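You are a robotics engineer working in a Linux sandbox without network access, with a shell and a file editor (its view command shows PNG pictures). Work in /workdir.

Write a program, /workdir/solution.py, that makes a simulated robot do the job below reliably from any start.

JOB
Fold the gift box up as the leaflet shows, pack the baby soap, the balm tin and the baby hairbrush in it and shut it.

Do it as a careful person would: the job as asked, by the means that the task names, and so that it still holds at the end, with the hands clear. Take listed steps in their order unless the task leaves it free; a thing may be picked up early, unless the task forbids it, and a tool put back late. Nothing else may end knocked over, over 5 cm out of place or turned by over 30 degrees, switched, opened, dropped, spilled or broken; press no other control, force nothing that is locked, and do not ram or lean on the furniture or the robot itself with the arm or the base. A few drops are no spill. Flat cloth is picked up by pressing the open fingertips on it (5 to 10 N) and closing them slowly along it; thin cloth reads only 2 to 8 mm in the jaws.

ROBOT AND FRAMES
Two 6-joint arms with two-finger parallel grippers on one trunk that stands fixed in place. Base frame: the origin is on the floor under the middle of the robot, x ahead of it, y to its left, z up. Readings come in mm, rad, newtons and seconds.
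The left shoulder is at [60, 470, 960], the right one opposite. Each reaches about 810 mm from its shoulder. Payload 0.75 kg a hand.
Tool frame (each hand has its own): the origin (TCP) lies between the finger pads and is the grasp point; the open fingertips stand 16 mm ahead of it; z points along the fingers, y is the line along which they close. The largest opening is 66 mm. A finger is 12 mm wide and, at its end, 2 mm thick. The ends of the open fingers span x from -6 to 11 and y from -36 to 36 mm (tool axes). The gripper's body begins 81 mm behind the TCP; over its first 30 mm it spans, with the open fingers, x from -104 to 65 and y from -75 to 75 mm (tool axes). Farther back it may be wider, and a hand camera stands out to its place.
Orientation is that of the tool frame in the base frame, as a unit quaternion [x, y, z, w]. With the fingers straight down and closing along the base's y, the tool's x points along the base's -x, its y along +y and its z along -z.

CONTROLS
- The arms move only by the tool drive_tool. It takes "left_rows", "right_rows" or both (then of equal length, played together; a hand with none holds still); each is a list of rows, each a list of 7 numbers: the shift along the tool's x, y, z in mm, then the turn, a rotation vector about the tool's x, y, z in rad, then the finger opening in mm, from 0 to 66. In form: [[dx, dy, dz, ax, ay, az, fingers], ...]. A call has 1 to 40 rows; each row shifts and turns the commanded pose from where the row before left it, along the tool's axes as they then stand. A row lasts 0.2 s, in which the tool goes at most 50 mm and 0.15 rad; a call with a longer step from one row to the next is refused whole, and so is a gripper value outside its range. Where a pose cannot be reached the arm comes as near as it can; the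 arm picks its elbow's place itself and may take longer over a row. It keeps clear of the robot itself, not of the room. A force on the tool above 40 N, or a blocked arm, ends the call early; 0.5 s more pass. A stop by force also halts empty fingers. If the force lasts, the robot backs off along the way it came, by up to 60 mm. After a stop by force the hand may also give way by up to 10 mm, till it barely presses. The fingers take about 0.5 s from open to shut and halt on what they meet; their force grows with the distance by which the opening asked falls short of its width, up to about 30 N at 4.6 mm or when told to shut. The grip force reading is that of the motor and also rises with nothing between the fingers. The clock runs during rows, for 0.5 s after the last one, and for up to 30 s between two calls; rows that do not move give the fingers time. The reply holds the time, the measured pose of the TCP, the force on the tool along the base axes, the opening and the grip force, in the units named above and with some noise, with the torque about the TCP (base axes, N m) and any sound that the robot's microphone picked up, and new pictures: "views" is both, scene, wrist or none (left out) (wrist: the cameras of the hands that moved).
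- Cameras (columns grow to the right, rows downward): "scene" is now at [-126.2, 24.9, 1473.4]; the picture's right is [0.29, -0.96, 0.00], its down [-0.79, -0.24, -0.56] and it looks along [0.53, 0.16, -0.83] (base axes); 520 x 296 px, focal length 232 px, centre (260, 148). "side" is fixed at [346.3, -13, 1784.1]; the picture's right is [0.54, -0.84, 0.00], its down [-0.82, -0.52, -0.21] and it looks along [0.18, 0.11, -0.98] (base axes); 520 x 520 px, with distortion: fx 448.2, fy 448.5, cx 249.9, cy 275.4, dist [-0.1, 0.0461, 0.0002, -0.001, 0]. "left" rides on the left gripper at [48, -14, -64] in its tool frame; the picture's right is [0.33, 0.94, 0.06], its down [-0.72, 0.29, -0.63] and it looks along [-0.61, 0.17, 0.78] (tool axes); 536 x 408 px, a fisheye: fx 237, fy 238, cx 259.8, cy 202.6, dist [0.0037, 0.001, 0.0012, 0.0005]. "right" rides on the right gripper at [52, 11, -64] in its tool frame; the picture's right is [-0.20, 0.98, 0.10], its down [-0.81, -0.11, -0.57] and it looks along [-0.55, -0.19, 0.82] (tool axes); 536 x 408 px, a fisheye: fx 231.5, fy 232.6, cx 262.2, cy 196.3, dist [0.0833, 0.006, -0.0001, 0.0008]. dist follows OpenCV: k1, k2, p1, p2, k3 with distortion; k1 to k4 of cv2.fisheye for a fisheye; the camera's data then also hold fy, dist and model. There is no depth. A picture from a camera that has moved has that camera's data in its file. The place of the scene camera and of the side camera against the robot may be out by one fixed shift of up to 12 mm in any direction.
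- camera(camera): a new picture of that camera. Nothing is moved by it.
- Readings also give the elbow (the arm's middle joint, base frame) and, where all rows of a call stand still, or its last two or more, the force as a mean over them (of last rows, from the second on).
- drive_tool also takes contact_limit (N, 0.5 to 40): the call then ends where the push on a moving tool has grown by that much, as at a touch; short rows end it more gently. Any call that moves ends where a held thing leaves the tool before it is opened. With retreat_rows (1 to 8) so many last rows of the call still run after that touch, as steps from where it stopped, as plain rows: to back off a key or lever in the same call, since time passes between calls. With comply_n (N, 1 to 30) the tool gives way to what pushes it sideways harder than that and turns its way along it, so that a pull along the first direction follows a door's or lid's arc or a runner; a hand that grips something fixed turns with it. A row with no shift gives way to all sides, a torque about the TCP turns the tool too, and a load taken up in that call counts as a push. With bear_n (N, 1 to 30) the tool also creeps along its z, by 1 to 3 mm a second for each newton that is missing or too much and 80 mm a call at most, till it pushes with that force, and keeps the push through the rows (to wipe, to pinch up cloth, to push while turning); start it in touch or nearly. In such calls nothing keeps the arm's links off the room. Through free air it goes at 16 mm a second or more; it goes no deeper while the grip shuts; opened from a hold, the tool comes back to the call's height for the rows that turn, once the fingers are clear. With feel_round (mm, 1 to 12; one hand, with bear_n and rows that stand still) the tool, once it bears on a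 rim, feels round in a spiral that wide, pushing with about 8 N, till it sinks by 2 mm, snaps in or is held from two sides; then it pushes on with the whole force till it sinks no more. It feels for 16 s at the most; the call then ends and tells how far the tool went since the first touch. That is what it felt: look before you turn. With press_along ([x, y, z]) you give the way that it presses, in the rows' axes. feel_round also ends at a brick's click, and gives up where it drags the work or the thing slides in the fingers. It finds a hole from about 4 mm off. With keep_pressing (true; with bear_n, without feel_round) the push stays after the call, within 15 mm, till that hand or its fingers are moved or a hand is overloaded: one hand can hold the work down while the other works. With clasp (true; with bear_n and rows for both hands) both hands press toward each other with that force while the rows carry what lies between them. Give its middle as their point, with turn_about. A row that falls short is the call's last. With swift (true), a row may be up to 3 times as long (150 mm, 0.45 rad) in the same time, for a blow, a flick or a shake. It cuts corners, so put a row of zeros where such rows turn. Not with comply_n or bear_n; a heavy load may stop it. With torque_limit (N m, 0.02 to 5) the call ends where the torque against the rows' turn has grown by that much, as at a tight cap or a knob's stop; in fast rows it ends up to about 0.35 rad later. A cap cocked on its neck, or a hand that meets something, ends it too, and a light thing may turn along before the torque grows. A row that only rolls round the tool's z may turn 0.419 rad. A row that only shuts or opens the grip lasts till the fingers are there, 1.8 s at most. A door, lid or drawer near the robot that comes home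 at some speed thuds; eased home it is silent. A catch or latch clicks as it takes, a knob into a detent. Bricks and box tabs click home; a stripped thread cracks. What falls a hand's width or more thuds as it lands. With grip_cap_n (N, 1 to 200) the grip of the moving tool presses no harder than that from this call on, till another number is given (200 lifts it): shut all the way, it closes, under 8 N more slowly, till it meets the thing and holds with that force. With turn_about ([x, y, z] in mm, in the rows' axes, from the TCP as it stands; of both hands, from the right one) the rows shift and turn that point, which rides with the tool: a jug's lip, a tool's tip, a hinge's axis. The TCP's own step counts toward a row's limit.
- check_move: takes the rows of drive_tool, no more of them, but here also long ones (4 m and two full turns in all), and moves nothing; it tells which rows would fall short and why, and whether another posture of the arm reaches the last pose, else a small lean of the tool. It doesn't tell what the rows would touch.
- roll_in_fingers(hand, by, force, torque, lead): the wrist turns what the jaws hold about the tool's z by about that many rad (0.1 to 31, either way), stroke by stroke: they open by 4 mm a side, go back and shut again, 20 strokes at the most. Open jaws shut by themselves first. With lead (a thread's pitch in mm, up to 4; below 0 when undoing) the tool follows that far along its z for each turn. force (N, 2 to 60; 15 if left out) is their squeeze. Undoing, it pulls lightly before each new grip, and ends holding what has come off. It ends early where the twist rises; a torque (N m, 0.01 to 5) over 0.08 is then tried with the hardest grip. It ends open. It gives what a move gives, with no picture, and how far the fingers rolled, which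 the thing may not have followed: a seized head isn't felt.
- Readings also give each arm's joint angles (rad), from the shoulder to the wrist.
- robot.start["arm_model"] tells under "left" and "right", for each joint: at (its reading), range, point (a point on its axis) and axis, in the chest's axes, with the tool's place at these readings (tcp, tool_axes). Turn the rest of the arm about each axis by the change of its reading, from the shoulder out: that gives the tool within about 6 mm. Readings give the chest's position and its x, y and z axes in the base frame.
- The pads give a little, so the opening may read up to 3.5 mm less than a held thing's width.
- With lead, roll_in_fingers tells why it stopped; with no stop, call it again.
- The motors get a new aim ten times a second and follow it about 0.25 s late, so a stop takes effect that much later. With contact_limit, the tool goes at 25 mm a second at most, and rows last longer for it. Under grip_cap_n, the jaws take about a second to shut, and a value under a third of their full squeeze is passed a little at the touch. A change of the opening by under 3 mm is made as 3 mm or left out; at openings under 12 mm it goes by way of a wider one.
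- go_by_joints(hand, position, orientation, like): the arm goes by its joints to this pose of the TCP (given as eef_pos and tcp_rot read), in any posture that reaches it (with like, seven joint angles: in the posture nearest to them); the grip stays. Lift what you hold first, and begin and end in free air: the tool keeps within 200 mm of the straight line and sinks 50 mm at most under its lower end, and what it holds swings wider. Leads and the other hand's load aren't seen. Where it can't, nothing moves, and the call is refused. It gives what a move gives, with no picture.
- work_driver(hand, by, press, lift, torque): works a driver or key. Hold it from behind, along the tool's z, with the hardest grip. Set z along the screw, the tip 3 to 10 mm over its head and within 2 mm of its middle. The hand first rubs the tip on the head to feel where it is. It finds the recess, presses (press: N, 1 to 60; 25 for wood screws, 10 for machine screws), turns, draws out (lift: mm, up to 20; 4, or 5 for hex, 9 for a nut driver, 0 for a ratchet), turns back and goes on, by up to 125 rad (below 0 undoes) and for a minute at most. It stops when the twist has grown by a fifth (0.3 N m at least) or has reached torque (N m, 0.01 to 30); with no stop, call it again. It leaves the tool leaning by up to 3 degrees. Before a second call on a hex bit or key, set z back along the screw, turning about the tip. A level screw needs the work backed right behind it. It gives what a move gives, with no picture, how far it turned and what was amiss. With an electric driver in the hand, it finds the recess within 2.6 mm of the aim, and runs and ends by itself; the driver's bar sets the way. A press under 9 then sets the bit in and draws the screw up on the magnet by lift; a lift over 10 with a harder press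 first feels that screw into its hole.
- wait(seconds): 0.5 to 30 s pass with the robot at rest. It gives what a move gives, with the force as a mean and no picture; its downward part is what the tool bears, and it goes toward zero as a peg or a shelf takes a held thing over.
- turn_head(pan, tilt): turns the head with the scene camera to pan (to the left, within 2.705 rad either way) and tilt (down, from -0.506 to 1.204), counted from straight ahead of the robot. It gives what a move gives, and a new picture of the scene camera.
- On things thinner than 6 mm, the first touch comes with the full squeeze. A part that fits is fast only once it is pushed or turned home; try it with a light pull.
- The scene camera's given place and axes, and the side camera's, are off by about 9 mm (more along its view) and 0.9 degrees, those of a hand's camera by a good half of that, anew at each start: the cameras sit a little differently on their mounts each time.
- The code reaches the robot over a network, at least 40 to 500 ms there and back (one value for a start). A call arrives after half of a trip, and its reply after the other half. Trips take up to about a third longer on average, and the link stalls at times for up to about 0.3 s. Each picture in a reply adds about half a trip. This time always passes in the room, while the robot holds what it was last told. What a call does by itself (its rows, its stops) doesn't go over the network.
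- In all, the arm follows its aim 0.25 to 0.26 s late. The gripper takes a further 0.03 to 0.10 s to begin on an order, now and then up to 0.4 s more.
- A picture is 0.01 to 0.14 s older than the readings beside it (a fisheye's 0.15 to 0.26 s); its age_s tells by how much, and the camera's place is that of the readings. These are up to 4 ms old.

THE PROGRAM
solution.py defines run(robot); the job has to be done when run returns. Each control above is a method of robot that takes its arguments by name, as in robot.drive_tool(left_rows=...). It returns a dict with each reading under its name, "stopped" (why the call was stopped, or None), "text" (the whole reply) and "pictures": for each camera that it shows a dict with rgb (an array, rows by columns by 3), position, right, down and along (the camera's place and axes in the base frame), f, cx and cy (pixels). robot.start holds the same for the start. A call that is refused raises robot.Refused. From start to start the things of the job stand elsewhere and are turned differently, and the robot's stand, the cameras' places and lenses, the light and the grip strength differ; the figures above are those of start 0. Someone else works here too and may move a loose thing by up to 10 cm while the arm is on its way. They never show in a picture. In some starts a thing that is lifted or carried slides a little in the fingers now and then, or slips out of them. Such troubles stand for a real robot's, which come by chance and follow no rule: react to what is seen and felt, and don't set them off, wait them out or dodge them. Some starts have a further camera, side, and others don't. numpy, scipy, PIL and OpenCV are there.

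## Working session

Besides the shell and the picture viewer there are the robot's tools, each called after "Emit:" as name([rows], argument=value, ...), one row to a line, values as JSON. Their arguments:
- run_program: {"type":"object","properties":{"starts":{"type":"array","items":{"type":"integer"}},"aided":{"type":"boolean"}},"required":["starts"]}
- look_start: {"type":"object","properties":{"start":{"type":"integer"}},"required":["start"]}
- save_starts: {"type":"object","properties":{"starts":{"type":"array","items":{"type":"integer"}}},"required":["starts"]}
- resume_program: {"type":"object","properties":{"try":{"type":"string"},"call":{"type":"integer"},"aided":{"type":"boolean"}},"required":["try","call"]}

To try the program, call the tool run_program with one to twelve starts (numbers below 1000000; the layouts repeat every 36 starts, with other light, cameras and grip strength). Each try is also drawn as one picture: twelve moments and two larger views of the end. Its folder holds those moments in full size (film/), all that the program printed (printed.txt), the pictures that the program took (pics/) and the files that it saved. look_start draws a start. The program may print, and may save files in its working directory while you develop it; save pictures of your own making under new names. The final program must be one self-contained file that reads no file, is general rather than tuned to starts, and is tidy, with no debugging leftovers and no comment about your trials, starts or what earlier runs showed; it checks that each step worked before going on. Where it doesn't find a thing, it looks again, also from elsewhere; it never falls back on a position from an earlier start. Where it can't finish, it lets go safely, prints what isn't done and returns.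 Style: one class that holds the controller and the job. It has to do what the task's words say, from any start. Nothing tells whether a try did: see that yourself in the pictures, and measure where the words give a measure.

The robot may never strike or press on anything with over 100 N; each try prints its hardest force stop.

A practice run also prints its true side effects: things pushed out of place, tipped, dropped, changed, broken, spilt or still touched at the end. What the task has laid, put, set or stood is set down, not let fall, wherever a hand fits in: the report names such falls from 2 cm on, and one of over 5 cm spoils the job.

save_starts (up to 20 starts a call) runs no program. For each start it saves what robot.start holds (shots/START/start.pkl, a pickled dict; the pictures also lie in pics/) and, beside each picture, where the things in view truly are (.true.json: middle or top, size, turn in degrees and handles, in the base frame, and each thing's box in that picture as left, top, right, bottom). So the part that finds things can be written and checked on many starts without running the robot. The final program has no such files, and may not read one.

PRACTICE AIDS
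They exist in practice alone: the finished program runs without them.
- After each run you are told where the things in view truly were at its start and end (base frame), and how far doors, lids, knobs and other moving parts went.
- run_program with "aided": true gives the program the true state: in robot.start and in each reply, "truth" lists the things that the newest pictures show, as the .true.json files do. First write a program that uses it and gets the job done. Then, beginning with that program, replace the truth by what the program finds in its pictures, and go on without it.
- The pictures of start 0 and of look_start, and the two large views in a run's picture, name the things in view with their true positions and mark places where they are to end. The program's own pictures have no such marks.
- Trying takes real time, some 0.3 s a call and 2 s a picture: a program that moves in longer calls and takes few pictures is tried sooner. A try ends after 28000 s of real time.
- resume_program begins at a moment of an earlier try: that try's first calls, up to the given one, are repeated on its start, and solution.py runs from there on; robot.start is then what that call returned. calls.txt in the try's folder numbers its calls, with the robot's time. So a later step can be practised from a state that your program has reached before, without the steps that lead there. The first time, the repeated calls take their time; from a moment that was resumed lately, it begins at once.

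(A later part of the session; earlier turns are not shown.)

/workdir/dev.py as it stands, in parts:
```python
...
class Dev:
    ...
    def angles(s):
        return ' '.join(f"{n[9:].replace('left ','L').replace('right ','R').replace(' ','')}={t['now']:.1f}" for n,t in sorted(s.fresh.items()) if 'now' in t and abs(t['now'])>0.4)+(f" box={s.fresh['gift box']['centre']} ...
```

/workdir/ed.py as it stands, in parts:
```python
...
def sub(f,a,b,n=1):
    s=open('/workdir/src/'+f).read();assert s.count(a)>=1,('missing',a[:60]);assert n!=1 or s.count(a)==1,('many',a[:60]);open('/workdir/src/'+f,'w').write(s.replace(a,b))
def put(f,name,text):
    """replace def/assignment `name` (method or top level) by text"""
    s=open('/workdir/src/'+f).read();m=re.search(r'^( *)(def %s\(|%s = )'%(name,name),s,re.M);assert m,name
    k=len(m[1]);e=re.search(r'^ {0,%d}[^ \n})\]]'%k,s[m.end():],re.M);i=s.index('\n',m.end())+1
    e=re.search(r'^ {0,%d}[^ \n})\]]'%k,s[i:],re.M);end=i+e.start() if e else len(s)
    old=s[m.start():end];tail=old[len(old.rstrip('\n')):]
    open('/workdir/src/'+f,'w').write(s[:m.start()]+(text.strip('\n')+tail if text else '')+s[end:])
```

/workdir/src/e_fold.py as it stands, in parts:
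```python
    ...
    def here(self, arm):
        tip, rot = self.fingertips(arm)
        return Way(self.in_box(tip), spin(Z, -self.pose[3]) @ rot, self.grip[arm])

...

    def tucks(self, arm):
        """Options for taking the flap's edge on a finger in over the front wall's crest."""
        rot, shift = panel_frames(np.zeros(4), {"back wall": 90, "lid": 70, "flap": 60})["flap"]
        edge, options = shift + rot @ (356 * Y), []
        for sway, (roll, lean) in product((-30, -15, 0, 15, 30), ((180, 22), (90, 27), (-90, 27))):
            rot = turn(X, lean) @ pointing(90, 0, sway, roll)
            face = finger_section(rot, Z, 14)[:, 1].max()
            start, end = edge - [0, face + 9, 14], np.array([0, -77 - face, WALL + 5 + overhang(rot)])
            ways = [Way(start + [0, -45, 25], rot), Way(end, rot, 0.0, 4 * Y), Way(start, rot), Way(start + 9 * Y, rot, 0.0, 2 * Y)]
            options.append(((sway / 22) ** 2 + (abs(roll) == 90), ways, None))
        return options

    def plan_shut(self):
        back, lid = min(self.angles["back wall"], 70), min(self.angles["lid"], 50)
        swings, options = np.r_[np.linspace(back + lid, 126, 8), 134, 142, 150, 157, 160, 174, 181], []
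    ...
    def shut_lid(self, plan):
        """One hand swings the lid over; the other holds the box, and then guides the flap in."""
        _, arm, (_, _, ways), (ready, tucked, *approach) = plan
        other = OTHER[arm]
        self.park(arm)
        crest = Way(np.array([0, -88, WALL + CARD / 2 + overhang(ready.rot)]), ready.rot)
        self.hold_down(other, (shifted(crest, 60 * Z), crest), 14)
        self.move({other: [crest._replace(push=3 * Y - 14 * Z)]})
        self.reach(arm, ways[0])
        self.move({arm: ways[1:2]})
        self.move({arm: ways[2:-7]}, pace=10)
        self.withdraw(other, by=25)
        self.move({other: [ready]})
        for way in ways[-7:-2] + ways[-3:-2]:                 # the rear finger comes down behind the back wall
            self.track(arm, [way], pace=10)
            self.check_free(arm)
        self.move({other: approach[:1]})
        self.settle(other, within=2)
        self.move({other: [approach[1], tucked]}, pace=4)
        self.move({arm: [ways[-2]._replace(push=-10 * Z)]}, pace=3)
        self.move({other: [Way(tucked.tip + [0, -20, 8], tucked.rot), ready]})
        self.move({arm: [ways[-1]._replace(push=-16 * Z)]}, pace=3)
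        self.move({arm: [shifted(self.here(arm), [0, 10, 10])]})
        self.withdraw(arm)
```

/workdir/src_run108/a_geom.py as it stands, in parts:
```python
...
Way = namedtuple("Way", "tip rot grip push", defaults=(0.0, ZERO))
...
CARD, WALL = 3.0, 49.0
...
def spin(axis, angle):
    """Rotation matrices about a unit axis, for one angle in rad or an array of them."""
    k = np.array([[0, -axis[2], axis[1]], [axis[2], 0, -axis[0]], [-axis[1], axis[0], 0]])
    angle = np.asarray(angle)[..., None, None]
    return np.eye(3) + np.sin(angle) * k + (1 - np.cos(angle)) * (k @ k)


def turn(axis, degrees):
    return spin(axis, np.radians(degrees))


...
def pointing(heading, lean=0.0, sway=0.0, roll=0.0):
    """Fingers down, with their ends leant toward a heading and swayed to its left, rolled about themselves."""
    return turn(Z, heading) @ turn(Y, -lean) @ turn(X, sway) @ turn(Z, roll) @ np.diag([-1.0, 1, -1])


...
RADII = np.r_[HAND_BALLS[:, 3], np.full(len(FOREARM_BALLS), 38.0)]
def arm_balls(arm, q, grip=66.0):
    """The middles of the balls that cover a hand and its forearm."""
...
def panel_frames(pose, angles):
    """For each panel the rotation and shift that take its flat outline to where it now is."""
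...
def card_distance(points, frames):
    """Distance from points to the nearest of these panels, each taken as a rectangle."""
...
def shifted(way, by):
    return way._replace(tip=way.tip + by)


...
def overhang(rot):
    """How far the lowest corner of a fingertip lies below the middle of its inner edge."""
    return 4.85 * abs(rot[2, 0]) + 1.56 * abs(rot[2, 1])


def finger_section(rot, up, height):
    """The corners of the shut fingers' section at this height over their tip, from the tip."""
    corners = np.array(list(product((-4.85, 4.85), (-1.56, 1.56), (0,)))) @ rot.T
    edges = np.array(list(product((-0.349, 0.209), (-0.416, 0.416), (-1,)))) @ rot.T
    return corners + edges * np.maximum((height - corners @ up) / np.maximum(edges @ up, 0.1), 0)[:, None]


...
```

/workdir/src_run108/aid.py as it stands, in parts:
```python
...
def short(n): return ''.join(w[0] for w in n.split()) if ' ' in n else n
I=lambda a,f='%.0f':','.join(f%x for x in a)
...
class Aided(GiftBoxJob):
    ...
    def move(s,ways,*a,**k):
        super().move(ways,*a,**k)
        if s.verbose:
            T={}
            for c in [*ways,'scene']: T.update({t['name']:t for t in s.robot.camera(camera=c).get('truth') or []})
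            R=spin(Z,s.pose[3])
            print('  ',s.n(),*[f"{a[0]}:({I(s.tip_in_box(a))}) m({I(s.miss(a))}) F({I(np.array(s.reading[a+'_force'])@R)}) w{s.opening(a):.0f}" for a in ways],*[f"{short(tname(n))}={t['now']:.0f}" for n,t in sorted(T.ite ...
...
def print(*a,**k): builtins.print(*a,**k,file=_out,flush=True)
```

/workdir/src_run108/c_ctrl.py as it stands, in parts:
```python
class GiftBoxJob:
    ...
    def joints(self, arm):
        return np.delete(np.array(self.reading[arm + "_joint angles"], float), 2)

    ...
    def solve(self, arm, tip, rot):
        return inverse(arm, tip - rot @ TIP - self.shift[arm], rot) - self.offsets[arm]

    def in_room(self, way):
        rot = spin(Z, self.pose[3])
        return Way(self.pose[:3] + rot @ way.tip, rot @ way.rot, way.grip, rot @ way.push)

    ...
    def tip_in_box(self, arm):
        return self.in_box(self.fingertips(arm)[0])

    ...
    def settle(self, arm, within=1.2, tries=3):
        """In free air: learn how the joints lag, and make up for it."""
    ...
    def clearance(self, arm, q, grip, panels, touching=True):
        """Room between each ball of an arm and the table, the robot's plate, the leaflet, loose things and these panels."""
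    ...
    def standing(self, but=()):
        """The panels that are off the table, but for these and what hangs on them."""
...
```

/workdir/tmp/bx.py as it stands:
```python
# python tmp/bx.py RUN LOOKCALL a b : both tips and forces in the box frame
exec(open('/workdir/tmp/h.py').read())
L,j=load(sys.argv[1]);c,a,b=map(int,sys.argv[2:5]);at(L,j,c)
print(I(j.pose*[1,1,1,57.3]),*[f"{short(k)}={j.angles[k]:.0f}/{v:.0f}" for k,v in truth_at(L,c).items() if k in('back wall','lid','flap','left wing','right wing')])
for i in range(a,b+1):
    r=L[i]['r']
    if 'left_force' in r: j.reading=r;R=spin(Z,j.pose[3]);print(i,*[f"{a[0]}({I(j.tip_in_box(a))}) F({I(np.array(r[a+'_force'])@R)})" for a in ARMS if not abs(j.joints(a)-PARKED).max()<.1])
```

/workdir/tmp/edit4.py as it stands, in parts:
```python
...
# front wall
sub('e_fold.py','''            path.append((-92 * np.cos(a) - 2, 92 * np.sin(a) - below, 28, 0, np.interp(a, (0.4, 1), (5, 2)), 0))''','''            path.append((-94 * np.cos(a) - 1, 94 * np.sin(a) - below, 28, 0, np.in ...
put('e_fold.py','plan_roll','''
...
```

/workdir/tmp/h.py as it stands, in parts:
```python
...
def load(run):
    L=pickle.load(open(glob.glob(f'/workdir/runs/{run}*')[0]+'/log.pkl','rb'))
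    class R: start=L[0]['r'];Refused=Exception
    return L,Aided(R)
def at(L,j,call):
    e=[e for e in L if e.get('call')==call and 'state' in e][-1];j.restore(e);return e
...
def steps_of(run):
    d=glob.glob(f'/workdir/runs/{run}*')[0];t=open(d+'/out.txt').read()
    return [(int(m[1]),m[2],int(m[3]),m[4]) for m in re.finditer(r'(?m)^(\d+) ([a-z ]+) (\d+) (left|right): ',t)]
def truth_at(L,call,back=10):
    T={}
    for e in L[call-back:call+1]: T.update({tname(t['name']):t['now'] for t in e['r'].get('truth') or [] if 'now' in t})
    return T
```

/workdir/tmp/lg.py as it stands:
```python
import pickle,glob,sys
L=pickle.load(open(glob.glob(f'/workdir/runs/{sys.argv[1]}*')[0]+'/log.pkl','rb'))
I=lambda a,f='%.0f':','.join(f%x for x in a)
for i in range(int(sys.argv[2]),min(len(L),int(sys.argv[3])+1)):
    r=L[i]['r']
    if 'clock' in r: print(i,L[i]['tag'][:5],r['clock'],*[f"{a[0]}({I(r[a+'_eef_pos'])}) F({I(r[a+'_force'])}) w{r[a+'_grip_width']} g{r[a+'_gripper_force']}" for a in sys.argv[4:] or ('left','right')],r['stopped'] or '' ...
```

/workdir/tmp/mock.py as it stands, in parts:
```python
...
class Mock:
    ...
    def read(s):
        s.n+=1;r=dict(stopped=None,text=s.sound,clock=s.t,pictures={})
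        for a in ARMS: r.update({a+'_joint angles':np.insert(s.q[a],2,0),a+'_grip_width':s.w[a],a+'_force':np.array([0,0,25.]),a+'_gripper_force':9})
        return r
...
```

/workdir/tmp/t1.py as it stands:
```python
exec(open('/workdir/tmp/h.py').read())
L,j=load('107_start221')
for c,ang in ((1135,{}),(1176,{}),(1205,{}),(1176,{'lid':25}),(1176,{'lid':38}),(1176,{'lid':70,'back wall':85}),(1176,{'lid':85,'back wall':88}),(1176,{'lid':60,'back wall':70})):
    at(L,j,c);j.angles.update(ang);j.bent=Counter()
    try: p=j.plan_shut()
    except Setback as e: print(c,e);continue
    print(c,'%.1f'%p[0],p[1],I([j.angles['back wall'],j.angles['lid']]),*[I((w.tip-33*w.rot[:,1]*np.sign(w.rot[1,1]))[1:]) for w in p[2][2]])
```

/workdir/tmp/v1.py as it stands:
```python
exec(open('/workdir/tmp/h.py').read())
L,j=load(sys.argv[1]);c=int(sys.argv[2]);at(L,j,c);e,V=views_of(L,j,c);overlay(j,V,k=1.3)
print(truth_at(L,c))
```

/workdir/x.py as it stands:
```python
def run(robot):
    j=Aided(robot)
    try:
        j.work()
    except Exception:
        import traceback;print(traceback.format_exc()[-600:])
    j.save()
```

```bash
cd /workdir && head -64 runs/109_start221/out.txt | cut -c1-150
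```

```text
   1180 r:(1,-88,61) m(1,-0,1) F(1,-0,0) w0 bw=50 rs=89
   1183 r:(-2,-88,51) m(-2,-0,-2) F(-3,-1,10) w0 bw=50 rs=89
   1186 r:(-3,-88,50) m(-3,-0,-1) F(-7,-0,16) w0 bw=50 rs=89
   1189 r:(-2,-87,50) m(-2,1,-2) F(-1,-3,14) w0 bw=50 rs=89
   1193 l:(0,199,45) m(0,-0,1) F(0,1,1) w66 bw=50 lid=44 rs=89
   1196 l:(2,123,56) m(2,0,2) F(-1,5,2) w66 bw=78
   1199 r:(-2,-88,74) m(0,-1,-1) F(-0,0,-2) w0 bw=78 flap=65
   1202 r:(-1,-163,90) m(-1,-3,-2) F(-4,0,0) w0 bw=78
   1205 l:(2,114,54) m(2,-0,1) F(-1,4,1) w66 bw=80 lid=51
   1208 l:(2,106,54) m(2,-0,2) F(-1,3,2) w66 bw=85 lid=54 flap=65
   1211 l:(-3,88,56) m(-3,2,-0) F(-1,3,0) w66 bw=83 lid=54 flap=65
   1214 l:(1,71,57) m(1,0,-0) F(-1,4,0) w66 bw=84 lid=54 flap=65
   1217 l:(1,63,58) m(1,-0,0) F(-2,5,1) w66 bw=85 lid=55 flap=65
   1220 l:(1,64,57) m(1,-0,0) F(-0,2,1) w66 bw=85 lid=55 flap=65
   1223 r:(1,-115,67) m(1,0,0) F(0,-0,1) w0 bw=85 lid=55 flap=65
   1226 r:(3,-95,60) m(3,-15,4) F(-1,-9,4) w0 bw=81 lid=58 flap=67
   1229 l:(2,61,56) m(2,1,13) F(-1,12,18) w66 bw=85 lid=55 flap=66
   1232 r:(-1,-162,89) m(-1,-1,-3) F(1,0,-2) w0 bw=85 lid=75 flap=43
   1235 l:(1,60,38) m(1,1,3) F(0,0,14) w66 bw=90 lid=87 flap=38
   1238 l:(-0,70,50) m(-1,-1,2) F(2,-3,-1) w66 bw=84 lid=65 flap=43
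   1241 l:(1,68,123) m(1,-1,3) F(-0,-0,-2) w66 bw=60 lid=55 flap=43
1241 shut the lid 1 left: 1254 look d(17,-36,-0,-2) lbe=86/89 bw=51 flap=41/43
   1258 r:(-1,-89,60) m(-1,-1,-0) F(0,0,1) w0 lbe=89
   1261 r:(-2,-89,51) m(-2,-1,-2) F(-0,-1,9) w0 lbe=89
   1264 r:(-2,-89,50) m(-2,-1,-1) F(-2,-1,15) w0 lbe=89
   1267 r:(-2,-88,51) m(-2,-0,-2) F(-0,-3,11) w0 lbe=89
   1271 l:(-1,195,47) m(-1,-0,1) F(-1,1,2) w66 lbe=89
   1274 l:(0,126,55) m(0,0,1) F(0,5,-0) w66 bw=75 lbe=89
   1277 r:(-2,-88,76) m(0,-0,-0) F(1,1,-2) w0 bw=75 lbe=89
   1280 r:(-0,-159,92) m(-0,1,0) F(-4,1,-0) w0 bw=74 lbe=89
   1283 l:(-0,117,55) m(-0,1,1) F(0,4,1) w66 bw=78 lbe=89 lid=57
   1286 l:(0,108,53) m(0,-0,1) F(0,5,2) w66 bw=84 lbe=89 lid=62
   1289 l:(1,86,57) m(1,-1,-0) F(0,5,2) w66 bw=84 lbe=89 lid=62
   1292 l:(0,72,58) m(0,1,-1) F(0,5,1) w66 bw=85 lbe=89 lid=62
   1295 l:(0,64,60) m(0,-1,2) F(-0,3,1) w66 bw=87 lbe=89 lid=63
   1298 l:(0,64,58) m(0,-0,0) F(-0,5,2) w66 bw=86 lbe=89 lid=65
   1301 r:(-0,-121,67) m(-0,-5,-0) F(0,-2,0) w0 bw=86 lbe=89 lid=64 flap=56
   1307 r:(-1,-74,58) m(-1,6,1) F(0,-4,1) w0 bw=88 lbe=90 lid=58 flap=143
   1310 l:(-0,59,59) m(-0,-1,14) F(-2,12,19) w66 bw=91 lbe=92 lid=58 flap=154 rbe=92
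   1313 r:(-1,-158,92) m(-1,3,0) F(-2,0,-1) w0 bw=87 lbe=89 lid=85 flap=91
   1316 l:(-2,60,37) m(-2,1,0) F(-1,-2,13) w66 bw=90 lbe=90 lid=92 flap=92
   1319 l:(-2,69,51) m(-0,-1,4) F(1,-6,-1) w66 bw=86 lbe=89 lid=75 flap=87
   1322 l:(-2,69,122) m(-0,-1,2) F(-0,-1,-2) w66 bw=64 lbe=89 lid=58 flap=87
1322 shut the lid 3 left: 1335 look d(2,-4,-0,-0) lbe=82/89 bw=72/54 lid=40/56 lw=98/94 rw=106/96 flap=94/87
   1339 r:(-0,-89,60) m(-0,-1,1) F(1,-0,1) w0 lw=94 lid=56 flap=87 rw=96
   1342 r:(-7,-89,42) m(-7,-1,-11) F(1,-0,0) w0 lbe=89 lw=94 lid=56
   1345 r:(-9,-86,38) m(-9,2,-12) F(1,-0,3) w0 lbe=89 lw=94 lid=56
   1348 r:(-12,-71,37) m(-12,17,-16) F(2,-1,1) w0 lbe=89 lw=94 lid=56
   1352 l:(-1,176,55) m(-1,0,1) F(0,-0,2) w66 bw=54 lbe=89 lid=56
   1355 l:(2,116,56) m(2,0,2) F(-0,4,2) w66 bw=60 lbe=89 lid=58
   1358 r:(-13,-68,65) m(-1,3,3) F(3,-0,-1) w0 bw=60 lbe=89 lid=58 rw=96
   1361 r:(-1,-159,89) m(-1,2,-3) F(-4,0,0) w0 bw=60 lbe=89 lw=94 lid=58 rw=96
   1364 l:(3,107,55) m(3,-0,2) F(-1,5,1) w66 bw=62 lbe=89 lw=94 lid=61 rw=96
   1367 l:(3,101,54) m(3,-1,3) F(-0,5,3) w66 bw=62 lbe=90 lw=94 lid=61 rw=96
   1370 l:(-0,86,55) m(-0,0,-1) F(-1,5,2) w66 bw=62 lbe=90 lw=94 lid=61 rw=96
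   1373 l:(-1,71,54) m(-1,1,-2) F(-1,5,1) w66 bw=63 lbe=90 lw=94 lid=60 rw=96
   1376 l:(-1,64,54) m(-1,1,-2) F(-2,6,0) w66 bw=63 lbe=91 lid=60 flap=87 rw=96
   1379 l:(-1,64,56) m(-1,0,-1) F(-1,6,0) w66 bw=63 lbe=91 lid=60 flap=87 rw=96
   1382 r:(0,-113,67) m(0,2,0) F(-0,0,1) w0 bw=63 lbe=91 lid=60 flap=87
   1388 r:(-2,-66,58) m(-2,14,2) F(0,-2,1) w0 bw=60 lbe=91 lw=94 lid=57 rw=96
   1391 l:(-2,70,26) m(-2,10,-16) F(-0,-2,0) w66 bw=43 lbe=91 lw=94 lid=54 rw=95
   1394 r:(-3,-161,89) m(-3,-1,-3) F(-0,-0,-0) w0 bw=43 lbe=91 lw=94 lid=54 rw=95
   1397 l:(-3,72,15) m(-3,13,-20) F(-3,7,5) w66 bw=43 lbe=91 lid=54 rw=95
   1400 l:(-2,84,25) m(1,2,-0) F(2,-6,-2) w66 bw=43 lbe=91 lid=54 rw=95
```

```bash
cd /workdir && export OMP_NUM_THREADS=1 && cat > tmp/e1.py <<'EOF'
import sys;sys.path.insert(0,'/workdir')
from ed import *
put('e_fold.py','tucks','''
    def tucks(self, arm):
        """Options for taking the flap's edge on a finger in over the front wall's crest, and for barring the box's way before."""
        rot, shift = panel_frames(np.zeros(4), {"back wall": 90, "lid": 70, "flap": 60})["flap"]
        edge, options = shift + rot @ (356 * Y), []
        for sway, (roll, lean) in product((-30, -15, 0, 15, 30), ((180, 22), (90, 27), (-90, 27))):
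            rot, low = (turn(X, angle) @ pointing(90, 0, sway, roll) for angle in (lean, 47))
            face = finger_section(rot, Z, 14)[:, 1].max()
            start, end = edge - [0, face + 9, 14], np.array([0, -77 - face, WALL + 5 + overhang(rot)])
            barring = Way(np.array([0, -96 - finger_section(low, Z, -9)[:, 1].max(), 22]), low)
            ways = [Way(start + [0, -45, 25], rot), Way(end, rot, 0.0, 4 * Y), barring, Way(start, rot), Way(start + 9 * Y, rot, 0.0, 2 * Y)]
            options.append(((sway / 22) ** 2 + (abs(roll) == 90), ways, None))
        return options
''')
sub('e_fold.py','(ready, tucked, *approach) = plan','(ready, tucked, barring, *approach) = plan')
sub('e_fold.py','''        self.move({other: [ready]})
        for way''','''        self.move({other: [ready, shifted(barring, -12 * Y)]})
        self.settle(other, within=2)
        self.move({other: [barring]}, pace=6)
        for way''')
sub('e_fold.py','''        self.move({other: approach[:1]})
''','''        self.move({other: [shifted(barring, -40 * Y), ready, approach[0]]})
''')
EOF
python tmp/e1.py && sh mk2.sh x.py && python tmp/t1.py | cut -c1-40 && cat > tmp/t2.py <<'EOF'
exec(open('/workdir/tmp/h.py').read())
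for run in sys.argv[1:]:
    L,j=load(run)
    S=[s for s in steps_of(run) if s[1]=='shut the lid']
    if not S: continue
    end=S[0][0];c=max(e['call'] for e in L[:end] if e.get('mark')=='look');at(L,j,c)
    try: p=j.plan_shut()
    except Setback as e: print(run,e);continue
    w=j.in_room(p[3][2]);q=j.solve('right',w.tip,w.rot);R=[]
    for s in (126,134,142,150,160):
        j.angles.update({'back wall':90,'lid':s-90,'flap':55});R.append(j.clearance('right',q,0,['lid','flap'],False)[2:].min())
    print(run,c,'%.1f'%p[0],S[0][2],I(R),I(p[3][2].rot[:,0],'%.1f'))
    del L
EOF
python tmp/t2.py 107_start2{16,18,20,21,28} 108_start2{22,24,31}
```

```text
1135 7.0 left 35,1 315,196 315,106 270,1
1176 3.6 left 47,47 171,152 171,62 126,6
1205 3.7 left 50,44 170,153 170,63 125,6
1176 3.6 left 47,25 221,268 221,178 176,
1176 3.6 left 47,38 186,276 186,186 141,
1176 out of reach
1176 out of reach
1176 3.6 left 70,60 143,160 143,70 98,70
107_start216 1048 3.9 1 23,23,23,23,10 -1.0,0.2,-0.2
107_start218 1118 8.1 4 23,23,23,23,10 -1.0,0.2,-0.2
107_start220 1442 4.3 2 23,23,23,23,10 -1.0,-0.2,0.2
107_start221 1135 7.0 3 23,23,23,23,10 -1.0,0.2,-0.2
107_start228 1425 2.6 0 23,23,23,23,10 -1.0,-0.2,0.2
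108_start222 1209 5.8 0 23,23,23,23,10 -1.0,-0.2,0.2
108_start224 1166 4.9 0 23,23,23,23,10 -1.0,-0.2,0.2
108_start231 1196 3.7 0 23,23,23,23,10 -1.0,0.2,-0.2
```

```bash
cd /workdir && export OMP_NUM_THREADS=1 && python tmp/bx.py 108_start251 768 775 808 | cut -c1-70;  python tmp/bx.py 108_start250 $(grep 'press the tabs' runs/108_start250/out.txt | sed 's/.*: \([0-9]*\) look.*/\1/') $(( $(grep 'back wall' runs/108_start250/out.txt | head -1| cut -d' ' -f1) - 31 )) $(( $(grep 'back wall' runs/108_start250/out.txt | head -1| cut -d' ' -f1) - 21 ))
```

```text
422,35,746,1 bw=0/-0 lid=0/0 flap=0/0 lw=0/0
775 l(0,129,2) F(-1,1,17) r(1,-125,78) F(3,1,-1)
776 l(0,129,2) F(-0,2,17) r(-1,-102,19) F(-1,-1,2)
777 l(0,129,2) F(-1,2,16) r(-1,-102,18) F(-1,-2,1)
778 l(0,129,2) F(-0,1,18) r(-0,-104,17) F(-2,0,1)
779 l(1,129,2) F(-2,2,17) r(1,-95,18) F(0,-9,1)
780 l(1,130,3) F(-3,5,20) r(1,-83,71) F(1,-9,0)
781 l(3,133,4) F(-4,7,20) r(17,-30,155) F(-4,-18,12)
782 l(3,133,3) F(0,3,17) r(11,110,191) F(2,1,11)
783 l(3,133,3) F(-0,2,17) r(1,-47,129) F(3,0,1)
784 l(3,133,3) F(-0,2,15) r(-6,120,186) F(-0,-1,10)
785 l(3,133,3) F(-2,3,18) r(0,-47,128) F(3,0,0)
786 l(3,133,2) F(-0,1,16) r(-6,118,187) F(-2,-2,9)
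787 l(3,133,2) F(-1,3,19) r(-1,-47,128) F(3,-1,1)
788 l(4,133,3) F(1,1,16) r(-7,119,187) F(-1,-1,10)
789 l(4,133,3) F(-1,4,18) r(-1,-45,131) F(3,-0,2)
790 l(4,133,3) F(1,1,15) r(-7,119,187) F(-3,-1,10)
791 l(4,133,3) F(-1,3,17) r(-1,-44,132) F(2,-1,2)
792 l(4,133,3) F(0,2,16) r(-7,120,187) F(-3,-1,8)
793 l(4,133,3) F(-1,3,18) r(-1,-44,131) F(3,-2,3)
794 l(4,133,3) F(-0,1,16) r(-7,119,188) F(-2,-2,8)
795 l(4,133,3) F(-1,3,17) r(-1,-43,132) F(1,-1,2)
796 l(4,133,3) F(0,1,16) r(-8,119,187) F(-1,1,11)
797 l(4,133,3) F(-2,3,17) r(-1,-44,132) F(2,-2,3)
798 l(4,133,3) F(-0,2,16) r(-7,120,188) F(-1,-2,9)
799 l(4,133,3) F(-1,3,17) r(-1,-44,132) F(0,-2,3)
800 l(4,133,3) F(-0,2,15) r(-7,121,188) F(-3,-0,7)
801 l(4,133,3) F(-2,3,18) r(-1,-45,131) F(2,-1,3)
802 l(4,133,3) F(1,2,15) r(-7,119,188) F(-1,-0,10)
803 l(4,133,3) F(-0,3,17) r(-2,-43,133) F(-0,-2,2)
804 l(4,133,3) F(-1,2,16) r(-8,120,188) F(-2,-1,8)
805 l(4,133,3) F(-3,3,17) r(-1,-44,132) F(3,-0,2)
806 l(4,133,3) F(-1,2,18) r(-1,-57,137) F(2,3,-2)
807 l(4,133,3) F(-0,3,18) r(-1,-58,175) F(1,1,-2)
808 l(5,131,77) F(1,-2,-1) r(-1,-58,175) F(1,1,-1)
425,17,734,3 bw=0/-0 lid=0/0 flap=0/0 lw=0/0
749 l(-0,127,5) F(-2,2,17) r(-1,-124,76) F(-2,-1,0)
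750 l(-1,127,4) F(-3,2,17) r(-1,-103,18) F(-2,-1,1)
751 l(-1,127,4) F(-2,3,18) r(3,-94,17) F(-0,-10,0)
752 l(-0,128,4) F(-3,3,19) r(1,-80,70) F(0,-9,1)
753 l(-0,128,4) F(-2,3,17) r(2,-13,155) F(-2,-8,8)
754 l(0,128,4) F(-2,2,18) r(2,116,185) F(0,-2,9)
755 l(0,128,4) F(-2,3,18) r(1,-41,130) F(1,-2,2)
756 l(0,128,4) F(-3,2,18) r(2,116,186) F(-1,-1,10)
757 l(0,128,4) F(-4,3,19) r(0,-41,131) F(3,-1,2)
758 l(0,128,4) F(-2,2,17) r(2,116,186) F(-4,-5,9)
759 l(0,128,5) F(-3,2,19) r(0,-41,131) F(2,-1,3)
```

```bash
cd /workdir && export OMP_NUM_THREADS=1 && cat > tmp/t3.py <<'EOF'
exec(open('/workdir/tmp/h.py').read())
for run in sys.argv[1:]:
    L,j=load(run)
    S=[s for s in steps_of(run) if s[1]=='back wall']
    if not S: continue
    end=S[0][0];c=max(e['call'] for e in L[:end] if e.get('mark')=='look');at(L,j,c)
    j.reading=L[end-27]['r'];ql=j.joints('left');qr=j.joints('right');R=[]
    zl=j.here('left').rot;zr=j.here('right').rot
    for f in (20,35,50,65,80,90):
        j.angles['floor']=f;b=arm_balls('left',ql+j.offsets['left'],0)+j.shift['left'];fr=panel_frames(j.pose,j.angles)
        R.append((card_distance(b,{n:fr[n] for n in j.standing()})-RADII).min())
    G=[]
    for i in (28,27,26):
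        j.reading=L[end-i]['r'];br=arm_balls('right',j.joints('right')+j.offsets['right'],0)+j.shift['right']
        G.append((cdist(b,br)-RADII[:,None]-RADII).min())
    j.reading=L[end-27]['r']
    print(run[-3:],S[0][2],'L z',I(zl[:,2],'%.1f'),'x',I(zl[:,0],'%.1f'),'R z',I(zr[:,2],'%.1f'),'x',I(zr[:,0],'%.1f'),'card',I(R),'gap',I(G),'r',I(j.tip_in_box('right')),'F',I(np.array(j.reading['right_force'])@spin(Z,j.pose[3])),'q',I(qr,'%.1f'))
    del L
EOF
python tmp/t3.py $(ls runs | grep -E '^(107|108)_')
```

```text
216 3 L z -0.0,-0.6,-0.8 x -1.0,0.0,-0.0 R z 0.2,0.7,-0.7 x -1.0,0.1,-0.1 card 37,29,21,17,16,32 gap 214,161,64 r -1,-12,156 F -1,-9,10 q 0.6,0.6,1.4,0.8,0.6,0.2
218 4 L z 0.1,-0.7,-0.7 x -1.0,-0.2,0.2 R z -0.0,0.6,-0.8 x -1.0,-0.0,-0.0 card 38,33,25,20,18,26 gap 217,179,83 r 1,-13,155 F -4,-9,9 q 0.6,0.6,1.3,0.7,1.1,0.1
220 4 L z -0.0,-0.5,-0.8 x -1.0,-0.2,0.2 R z 0.0,0.7,-0.7 x -1.0,0.0,-0.0 card 38,28,20,16,16,20 gap 211,153,59 r -1,-10,157 F -3,-9,10 q 0.8,0.5,1.6,0.7,0.6,0.5
221 3 L z -0.2,-0.7,-0.7 x -1.0,0.1,0.2 R z 0.0,0.6,-0.8 x -1.0,0.0,-0.0 card 36,28,19,13,14,35 gap 214,170,80 r 0,-10,158 F 3,-5,4 q 0.6,0.7,1.1,0.7,1.4,-0.1
228 3 L z -0.1,-0.6,-0.8 x -0.8,-0.4,0.4 R z 0.0,0.7,-0.7 x -1.0,-0.0,-0.0 card 35,25,16,14,15,32 gap 216,161,80 r 2,-11,157 F -3,-9,9 q 0.8,0.6,1.4,0.8,0.8,0.3
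233 3 L z -0.1,-0.6,-0.8 x -0.8,-0.4,0.4 R z 0.2,0.7,-0.7 x -1.0,0.1,-0.2 card 38,27,18,14,15,30 gap 216,163,81 r -0,-13,156 F -3,-9,9 q 0.8,0.5,1.5,0.8,0.6,0.2
234 3 L z -0.1,-0.6,-0.8 x -0.8,-0.4,0.4 R z -0.0,0.7,-0.7 x -1.0,-0.0,0.0 card 37,26,17,13,16,31 gap 214,164,80 r 0,-15,154 F -2,-11,10 q 0.8,0.6,1.5,0.8,0.7,0.2
235 3 L z -0.1,-0.6,-0.8 x -0.8,-0.5,0.4 R z 0.2,0.7,-0.7 x -1.0,0.1,-0.2 card 38,27,18,14,16,30 gap 218,161,82 r 1,-12,158 F -4,-9,12 q 0.8,0.6,1.4,0.8,0.6,0.3
237 3 L z -0.1,-0.6,-0.8 x -0.8,-0.5,0.4 R z 0.0,0.7,-0.7 x -1.0,0.0,-0.0 card 38,27,18,15,16,32 gap 217,164,85 r 3,-12,156 F -3,-10,10 q 0.7,0.6,1.3,0.8,0.8,0.3
238 4 L z -0.1,-0.6,-0.8 x -0.8,-0.4,0.4 R z 0.2,0.7,-0.7 x -1.0,0.2,-0.2 card 37,30,20,14,14,30 gap 216,162,80 r 4,-12,157 F -4,-11,12 q 0.8,0.6,1.5,0.8,0.6,0.2
239 3 L z -0.1,-0.6,-0.8 x -0.8,-0.4,0.4 R z 0.2,0.7,-0.7 x -1.0,0.1,-0.2 card 36,25,15,12,14,32 gap 217,161,79 r -3,-11,156 F -2,-8,8 q 0.8,0.5,1.5,0.7,0.6,0.3
240 4 L z -0.0,-0.6,-0.8 x -1.0,0.0,-0.0 R z 0.2,0.7,-0.7 x -1.0,0.1,-0.2 card 35,25,18,18,19,32 gap 215,163,65 r 1,-14,155 F -3,-9,8 q 0.8,0.5,1.5,0.7,0.6,0.4
222 2 L z -0.1,-0.5,-0.8 x -1.0,-0.1,0.2 R z -0.0,0.6,-0.8 x -1.0,-0.0,0.0 card 35,25,17,14,16,27 gap 208,149,58 r -2,-11,154 F -3,-9,9 q 0.8,0.5,1.6,0.5,0.6,0.6
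224 3 L z -0.1,-0.6,-0.8 x -0.8,-0.4,0.4 R z 0.2,0.7,-0.7 x -1.0,0.2,-0.2 card 35,24,16,14,16,26 gap 217,164,81 r 2,-14,156 F -2,-10,9 q 0.8,0.5,1.5,0.7,0.6,0.2
231 3 L z -0.1,-0.6,-0.8 x -0.8,-0.4,0.4 R z 0.2,0.7,-0.7 x -1.0,0.1,-0.1 card 33,23,16,13,15,31 gap 217,163,80 r -1,-14,156 F -3,-10,11 q 0.8,0.6,1.5,0.7,0.6,0.3
241 3 L z -0.0,-0.6,-0.8 x -1.0,0.1,-0.0 R z 0.0,0.7,-0.7 x -1.0,0.0,-0.0 card 35,26,19,17,18,28 gap 214,162,64 r 3,-13,154 F -2,-9,10 q 0.7,0.6,1.4,0.8,0.8,0.2
242 3 L z -0.1,-0.6,-0.8 x -0.8,-0.4,0.4 R z -0.0,0.7,-0.7 x -1.0,-0.0,-0.0 card 34,23,14,12,14,30 gap 213,159,80 r -0,-7,158 F -3,-8,10 q 0.8,0.6,1.3,0.8,0.8,0.2
244 3 L z -0.1,-0.6,-0.8 x -0.8,-0.5,0.4 R z 0.2,0.7,-0.7 x -1.0,0.1,-0.2 card 36,26,17,14,15,29 gap 215,161,79 r -4,-11,157 F -4,-10,11 q 0.8,0.5,1.5,0.7,0.6,0.3
245 3 L z -0.0,-0.6,-0.8 x -0.8,-0.5,0.4 R z -0.0,0.7,-0.7 x -1.0,-0.0,0.0 card 33,23,16,15,18,28 gap 215,161,80 r -0,-13,155 F -2,-9,10 q 0.7,0.6,1.4,0.8,0.8,0.3
246 4 L z -0.1,-0.6,-0.8 x -0.8,-0.5,0.4 R z 0.2,0.7,-0.7 x -1.0,0.1,-0.2 card 34,23,15,13,15,32 gap 215,160,78 r -1,-11,155 F -3,-10,10 q 0.8,0.6,1.5,0.7,0.5,0.3
247 3 L z -0.1,-0.6,-0.8 x -0.8,-0.5,0.4 R z -0.0,0.7,-0.7 x -1.0,-0.0,-0.0 card 35,24,16,14,16,31 gap 215,160,80 r -1,-9,157 F -4,-10,12 q 0.8,0.6,1.4,0.7,0.8,0.3
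248 3 L z -0.0,-0.6,-0.8 x -1.0,0.1,-0.0 R z -0.0,0.7,-0.7 x -1.0,-0.0,-0.0 card 38,28,20,18,18,31 gap 216,162,65 r -2,-10,156 F -3,-10,11 q 0.8,0.6,1.4,0.8,0.7,0.3
250 3 L z -0.1,-0.6,-0.8 x -0.8,-0.5,0.4 R z -0.0,0.7,-0.7 x -1.0,0.0,0.0 card 33,23,15,14,16,28 gap 214,162,81 r 2,-13,155 F -2,-8,8 q 0.7,0.6,1.4,0.7,0.8,0.3
251 5 L z -0.0,-0.6,-0.8 x -1.0,0.0,-0.0 R z 0.2,0.6,-0.7 x -1.0,0.2,-0.2 card 34,28,22,17,16,33 gap 220,181,73 r 17,-30,155 F -4,-18,12 q 0.8,0.5,1.5,0.6,0.5,0.4
```

```bash
cd /workdir && export OMP_NUM_THREADS=1 && cat > tmp/t3.py <<'EOF'
exec(open('/workdir/tmp/h.py').read())
N=('left side','right side','left back ear','right back ear','wall top')
for run in sys.argv[1:]:
    L,j=load(run)
    S=[s for s in steps_of(run) if s[1]=='back wall']
    if not S: continue
    end=S[0][0];c=max(e['call'] for e in L[:end] if e.get('mark')=='look');at(L,j,c)
    n=min(e['call'] for e in L[end:] if e.get('mark')=='look')
    T=truth_at(L,c,60);U=truth_at(L,n)
    print(run[-3:],*[f"{short(k)}={j.angles[k]:.0f}/{T.get(k,-1):.0f}>{U.get(k,-1):.0f}" for k in N],*[I(np.array(L[end-i]['r']['right_force'])@spin(Z,j.pose[3])) for i in (29,28,27)])
    del L
EOF
python tmp/t3.py $(ls runs | grep -E '^(107|108)_'); python tmp/lg.py 108_start251 779 783 | cut -c1-150; python tmp/v1.py 108_start251 819
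```

```text
216 ls=94/90>89 rs=92/92>89 lbe=94/98>97 rbe=94/94>93 wt=90/91>90 -2,-12,2 1,-7,0 -1,-9,10
218 ls=93/89>89 rs=92/90>89 lbe=90/93>91 rbe=94/94>93 wt=90/91>90 -3,-11,2 2,-8,1 -4,-9,9
220 ls=95/91>91 rs=93/92>92 lbe=90/93>93 rbe=95/94>93 wt=89/90>90 -2,-11,2 1,-6,-0 -3,-9,10
221 ls=92/91>89 rs=92/92>89 lbe=92/93>92 rbe=95/94>93 wt=90/90>89 1,-9,0 0,-9,1 3,-5,4
228 ls=92/92>89 rs=91/92>89 lbe=94/94>93 rbe=90/90>88 wt=90/90>90 -2,-10,1 1,-8,1 -3,-9,9
233 ls=95/91>89 rs=90/90>89 lbe=89/94>92 rbe=94/92>91 wt=90/90>89 -1,-13,3 1,-9,2 -3,-9,9
234 ls=92/90>89 rs=90/90>89 lbe=91/91>92 rbe=93/92>91 wt=90/91>91 -0,-9,1 -0,-9,2 -2,-11,10
235 ls=93/90>89 rs=90/90>89 lbe=93/96>95 rbe=92/92>91 wt=90/90>90 -2,-12,2 -2,-11,1 -4,-9,12
237 ls=92/92>90 rs=91/91>89 lbe=90/90>90 rbe=92/91>90 wt=90/90>90 -1,-13,1 1,-10,3 -3,-10,10
238 ls=94/90>89 rs=92/92>89 lbe=93/99>98 rbe=97/97>95 wt=90/91>91 -2,-13,1 -1,-11,2 -4,-11,12
239 ls=94/89>89 rs=90/90>89 lbe=89/94>93 rbe=91/91>90 wt=90/89>89 -0,-12,3 -1,-12,2 -2,-8,8
240 ls=93/92>90 rs=89/90>89 lbe=91/93>92 rbe=88/88>88 wt=88/90>89 -3,-13,2 2,-7,0 -3,-9,8
222 ls=92/90>89 rs=91/92>91 lbe=85/86>88 rbe=94/92>91 wt=90/90>90 0,-9,1 -0,-7,-0 -3,-9,9
224 ls=91/90>89 rs=92/91>90 lbe=81/84>88 rbe=90/89>88 wt=90/90>89 -3,-12,2 2,-7,1 -2,-10,9
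231 ls=94/90>89 rs=92/92>89 lbe=93/94>92 rbe=88/88>87 wt=90/90>89 -2,-12,0 1,-8,0 -3,-10,11
241 ls=93/92>89 rs=91/92>89 lbe=90/90>90 rbe=89/88>87 wt=90/90>90 -4,-13,2 -0,-9,0 -2,-9,10
242 ls=92/92>91 rs=90/90>90 lbe=93/93>91 rbe=90/89>88 wt=90/90>90 -2,-11,1 1,-8,2 -3,-8,10
244 ls=93/92>89 rs=91/91>89 lbe=87/90>89 rbe=91/90>89 wt=90/90>89 -3,-11,2 0,-9,2 -4,-10,11
245 ls=94/90>89 rs=90/90>89 lbe=87/91>90 rbe=87/86>88 wt=90/90>90 -2,-12,1 1,-9,1 -2,-9,10
246 ls=93/91>90 rs=91/90>89 lbe=92/93>92 rbe=89/90>88 wt=90/90>90 -3,-12,2 2,-7,1 -3,-10,10
247 ls=94/92>90 rs=91/89>89 lbe=89/93>92 rbe=89/89>88 wt=90/90>89 -2,-10,0 -0,-10,1 -4,-10,12
248 ls=94/92>92 rs=90/90>90 lbe=95/96>94 rbe=91/90>89 wt=90/91>90 -2,-11,2 2,-8,1 -3,-10,11
250 ls=95/91>89 rs=91/92>89 lbe=85/91>92 rbe=89/87>87 wt=90/90>90 -0,-10,0 0,-9,1 -2,-8,8
251 ls=94/92>85 rs=92/92>91 lbe=75/75>89 rbe=94/92>91 wt=90/90>51 0,-9,1 1,-9,0 -4,-18,12
779 drive 1848.8 l(416,171,757) F(-2,2,17) w0.0 g16.1 r(417,-64,774) F(0,-9,1) w0.0 g16.9 
780 drive 1851.4 l(417,172,757) F(-3,5,20) w0.0 g16.2 r(417,-54,825) F(2,-9,0) w0.0 g16.4 
781 drive 1855.6 l(419,175,759) F(-4,7,20) w0.0 g16.1 r(433,-2,908) F(-4,-18,12) w0.0 g16.7 
782 drive 1860.5 l(419,175,757) F(0,3,17) w0.0 g16.8 r(424,135,940) F(2,1,11) w0.0 g16.5 
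783 drive 1867.1 l(419,175,757) F(-0,2,17) w0.0 g16.6 r(417,-19,883) F(3,0,1) w0.0 g16.6 
{'back wall': 36.2, 'right back ear': 90.9, 'left back ear': 89.0, 'lid': 0.3, 'right side': 90.7, 'left side': 85.3, 'right wing': 0.5, 'left wing': 0.3, 'inner wall': 59.5, 'right front ear': 90.3, 'left front ear': 87.3, 'flap': 0.0, 'wall top': 51.3, 'front wall': 53.4}
```

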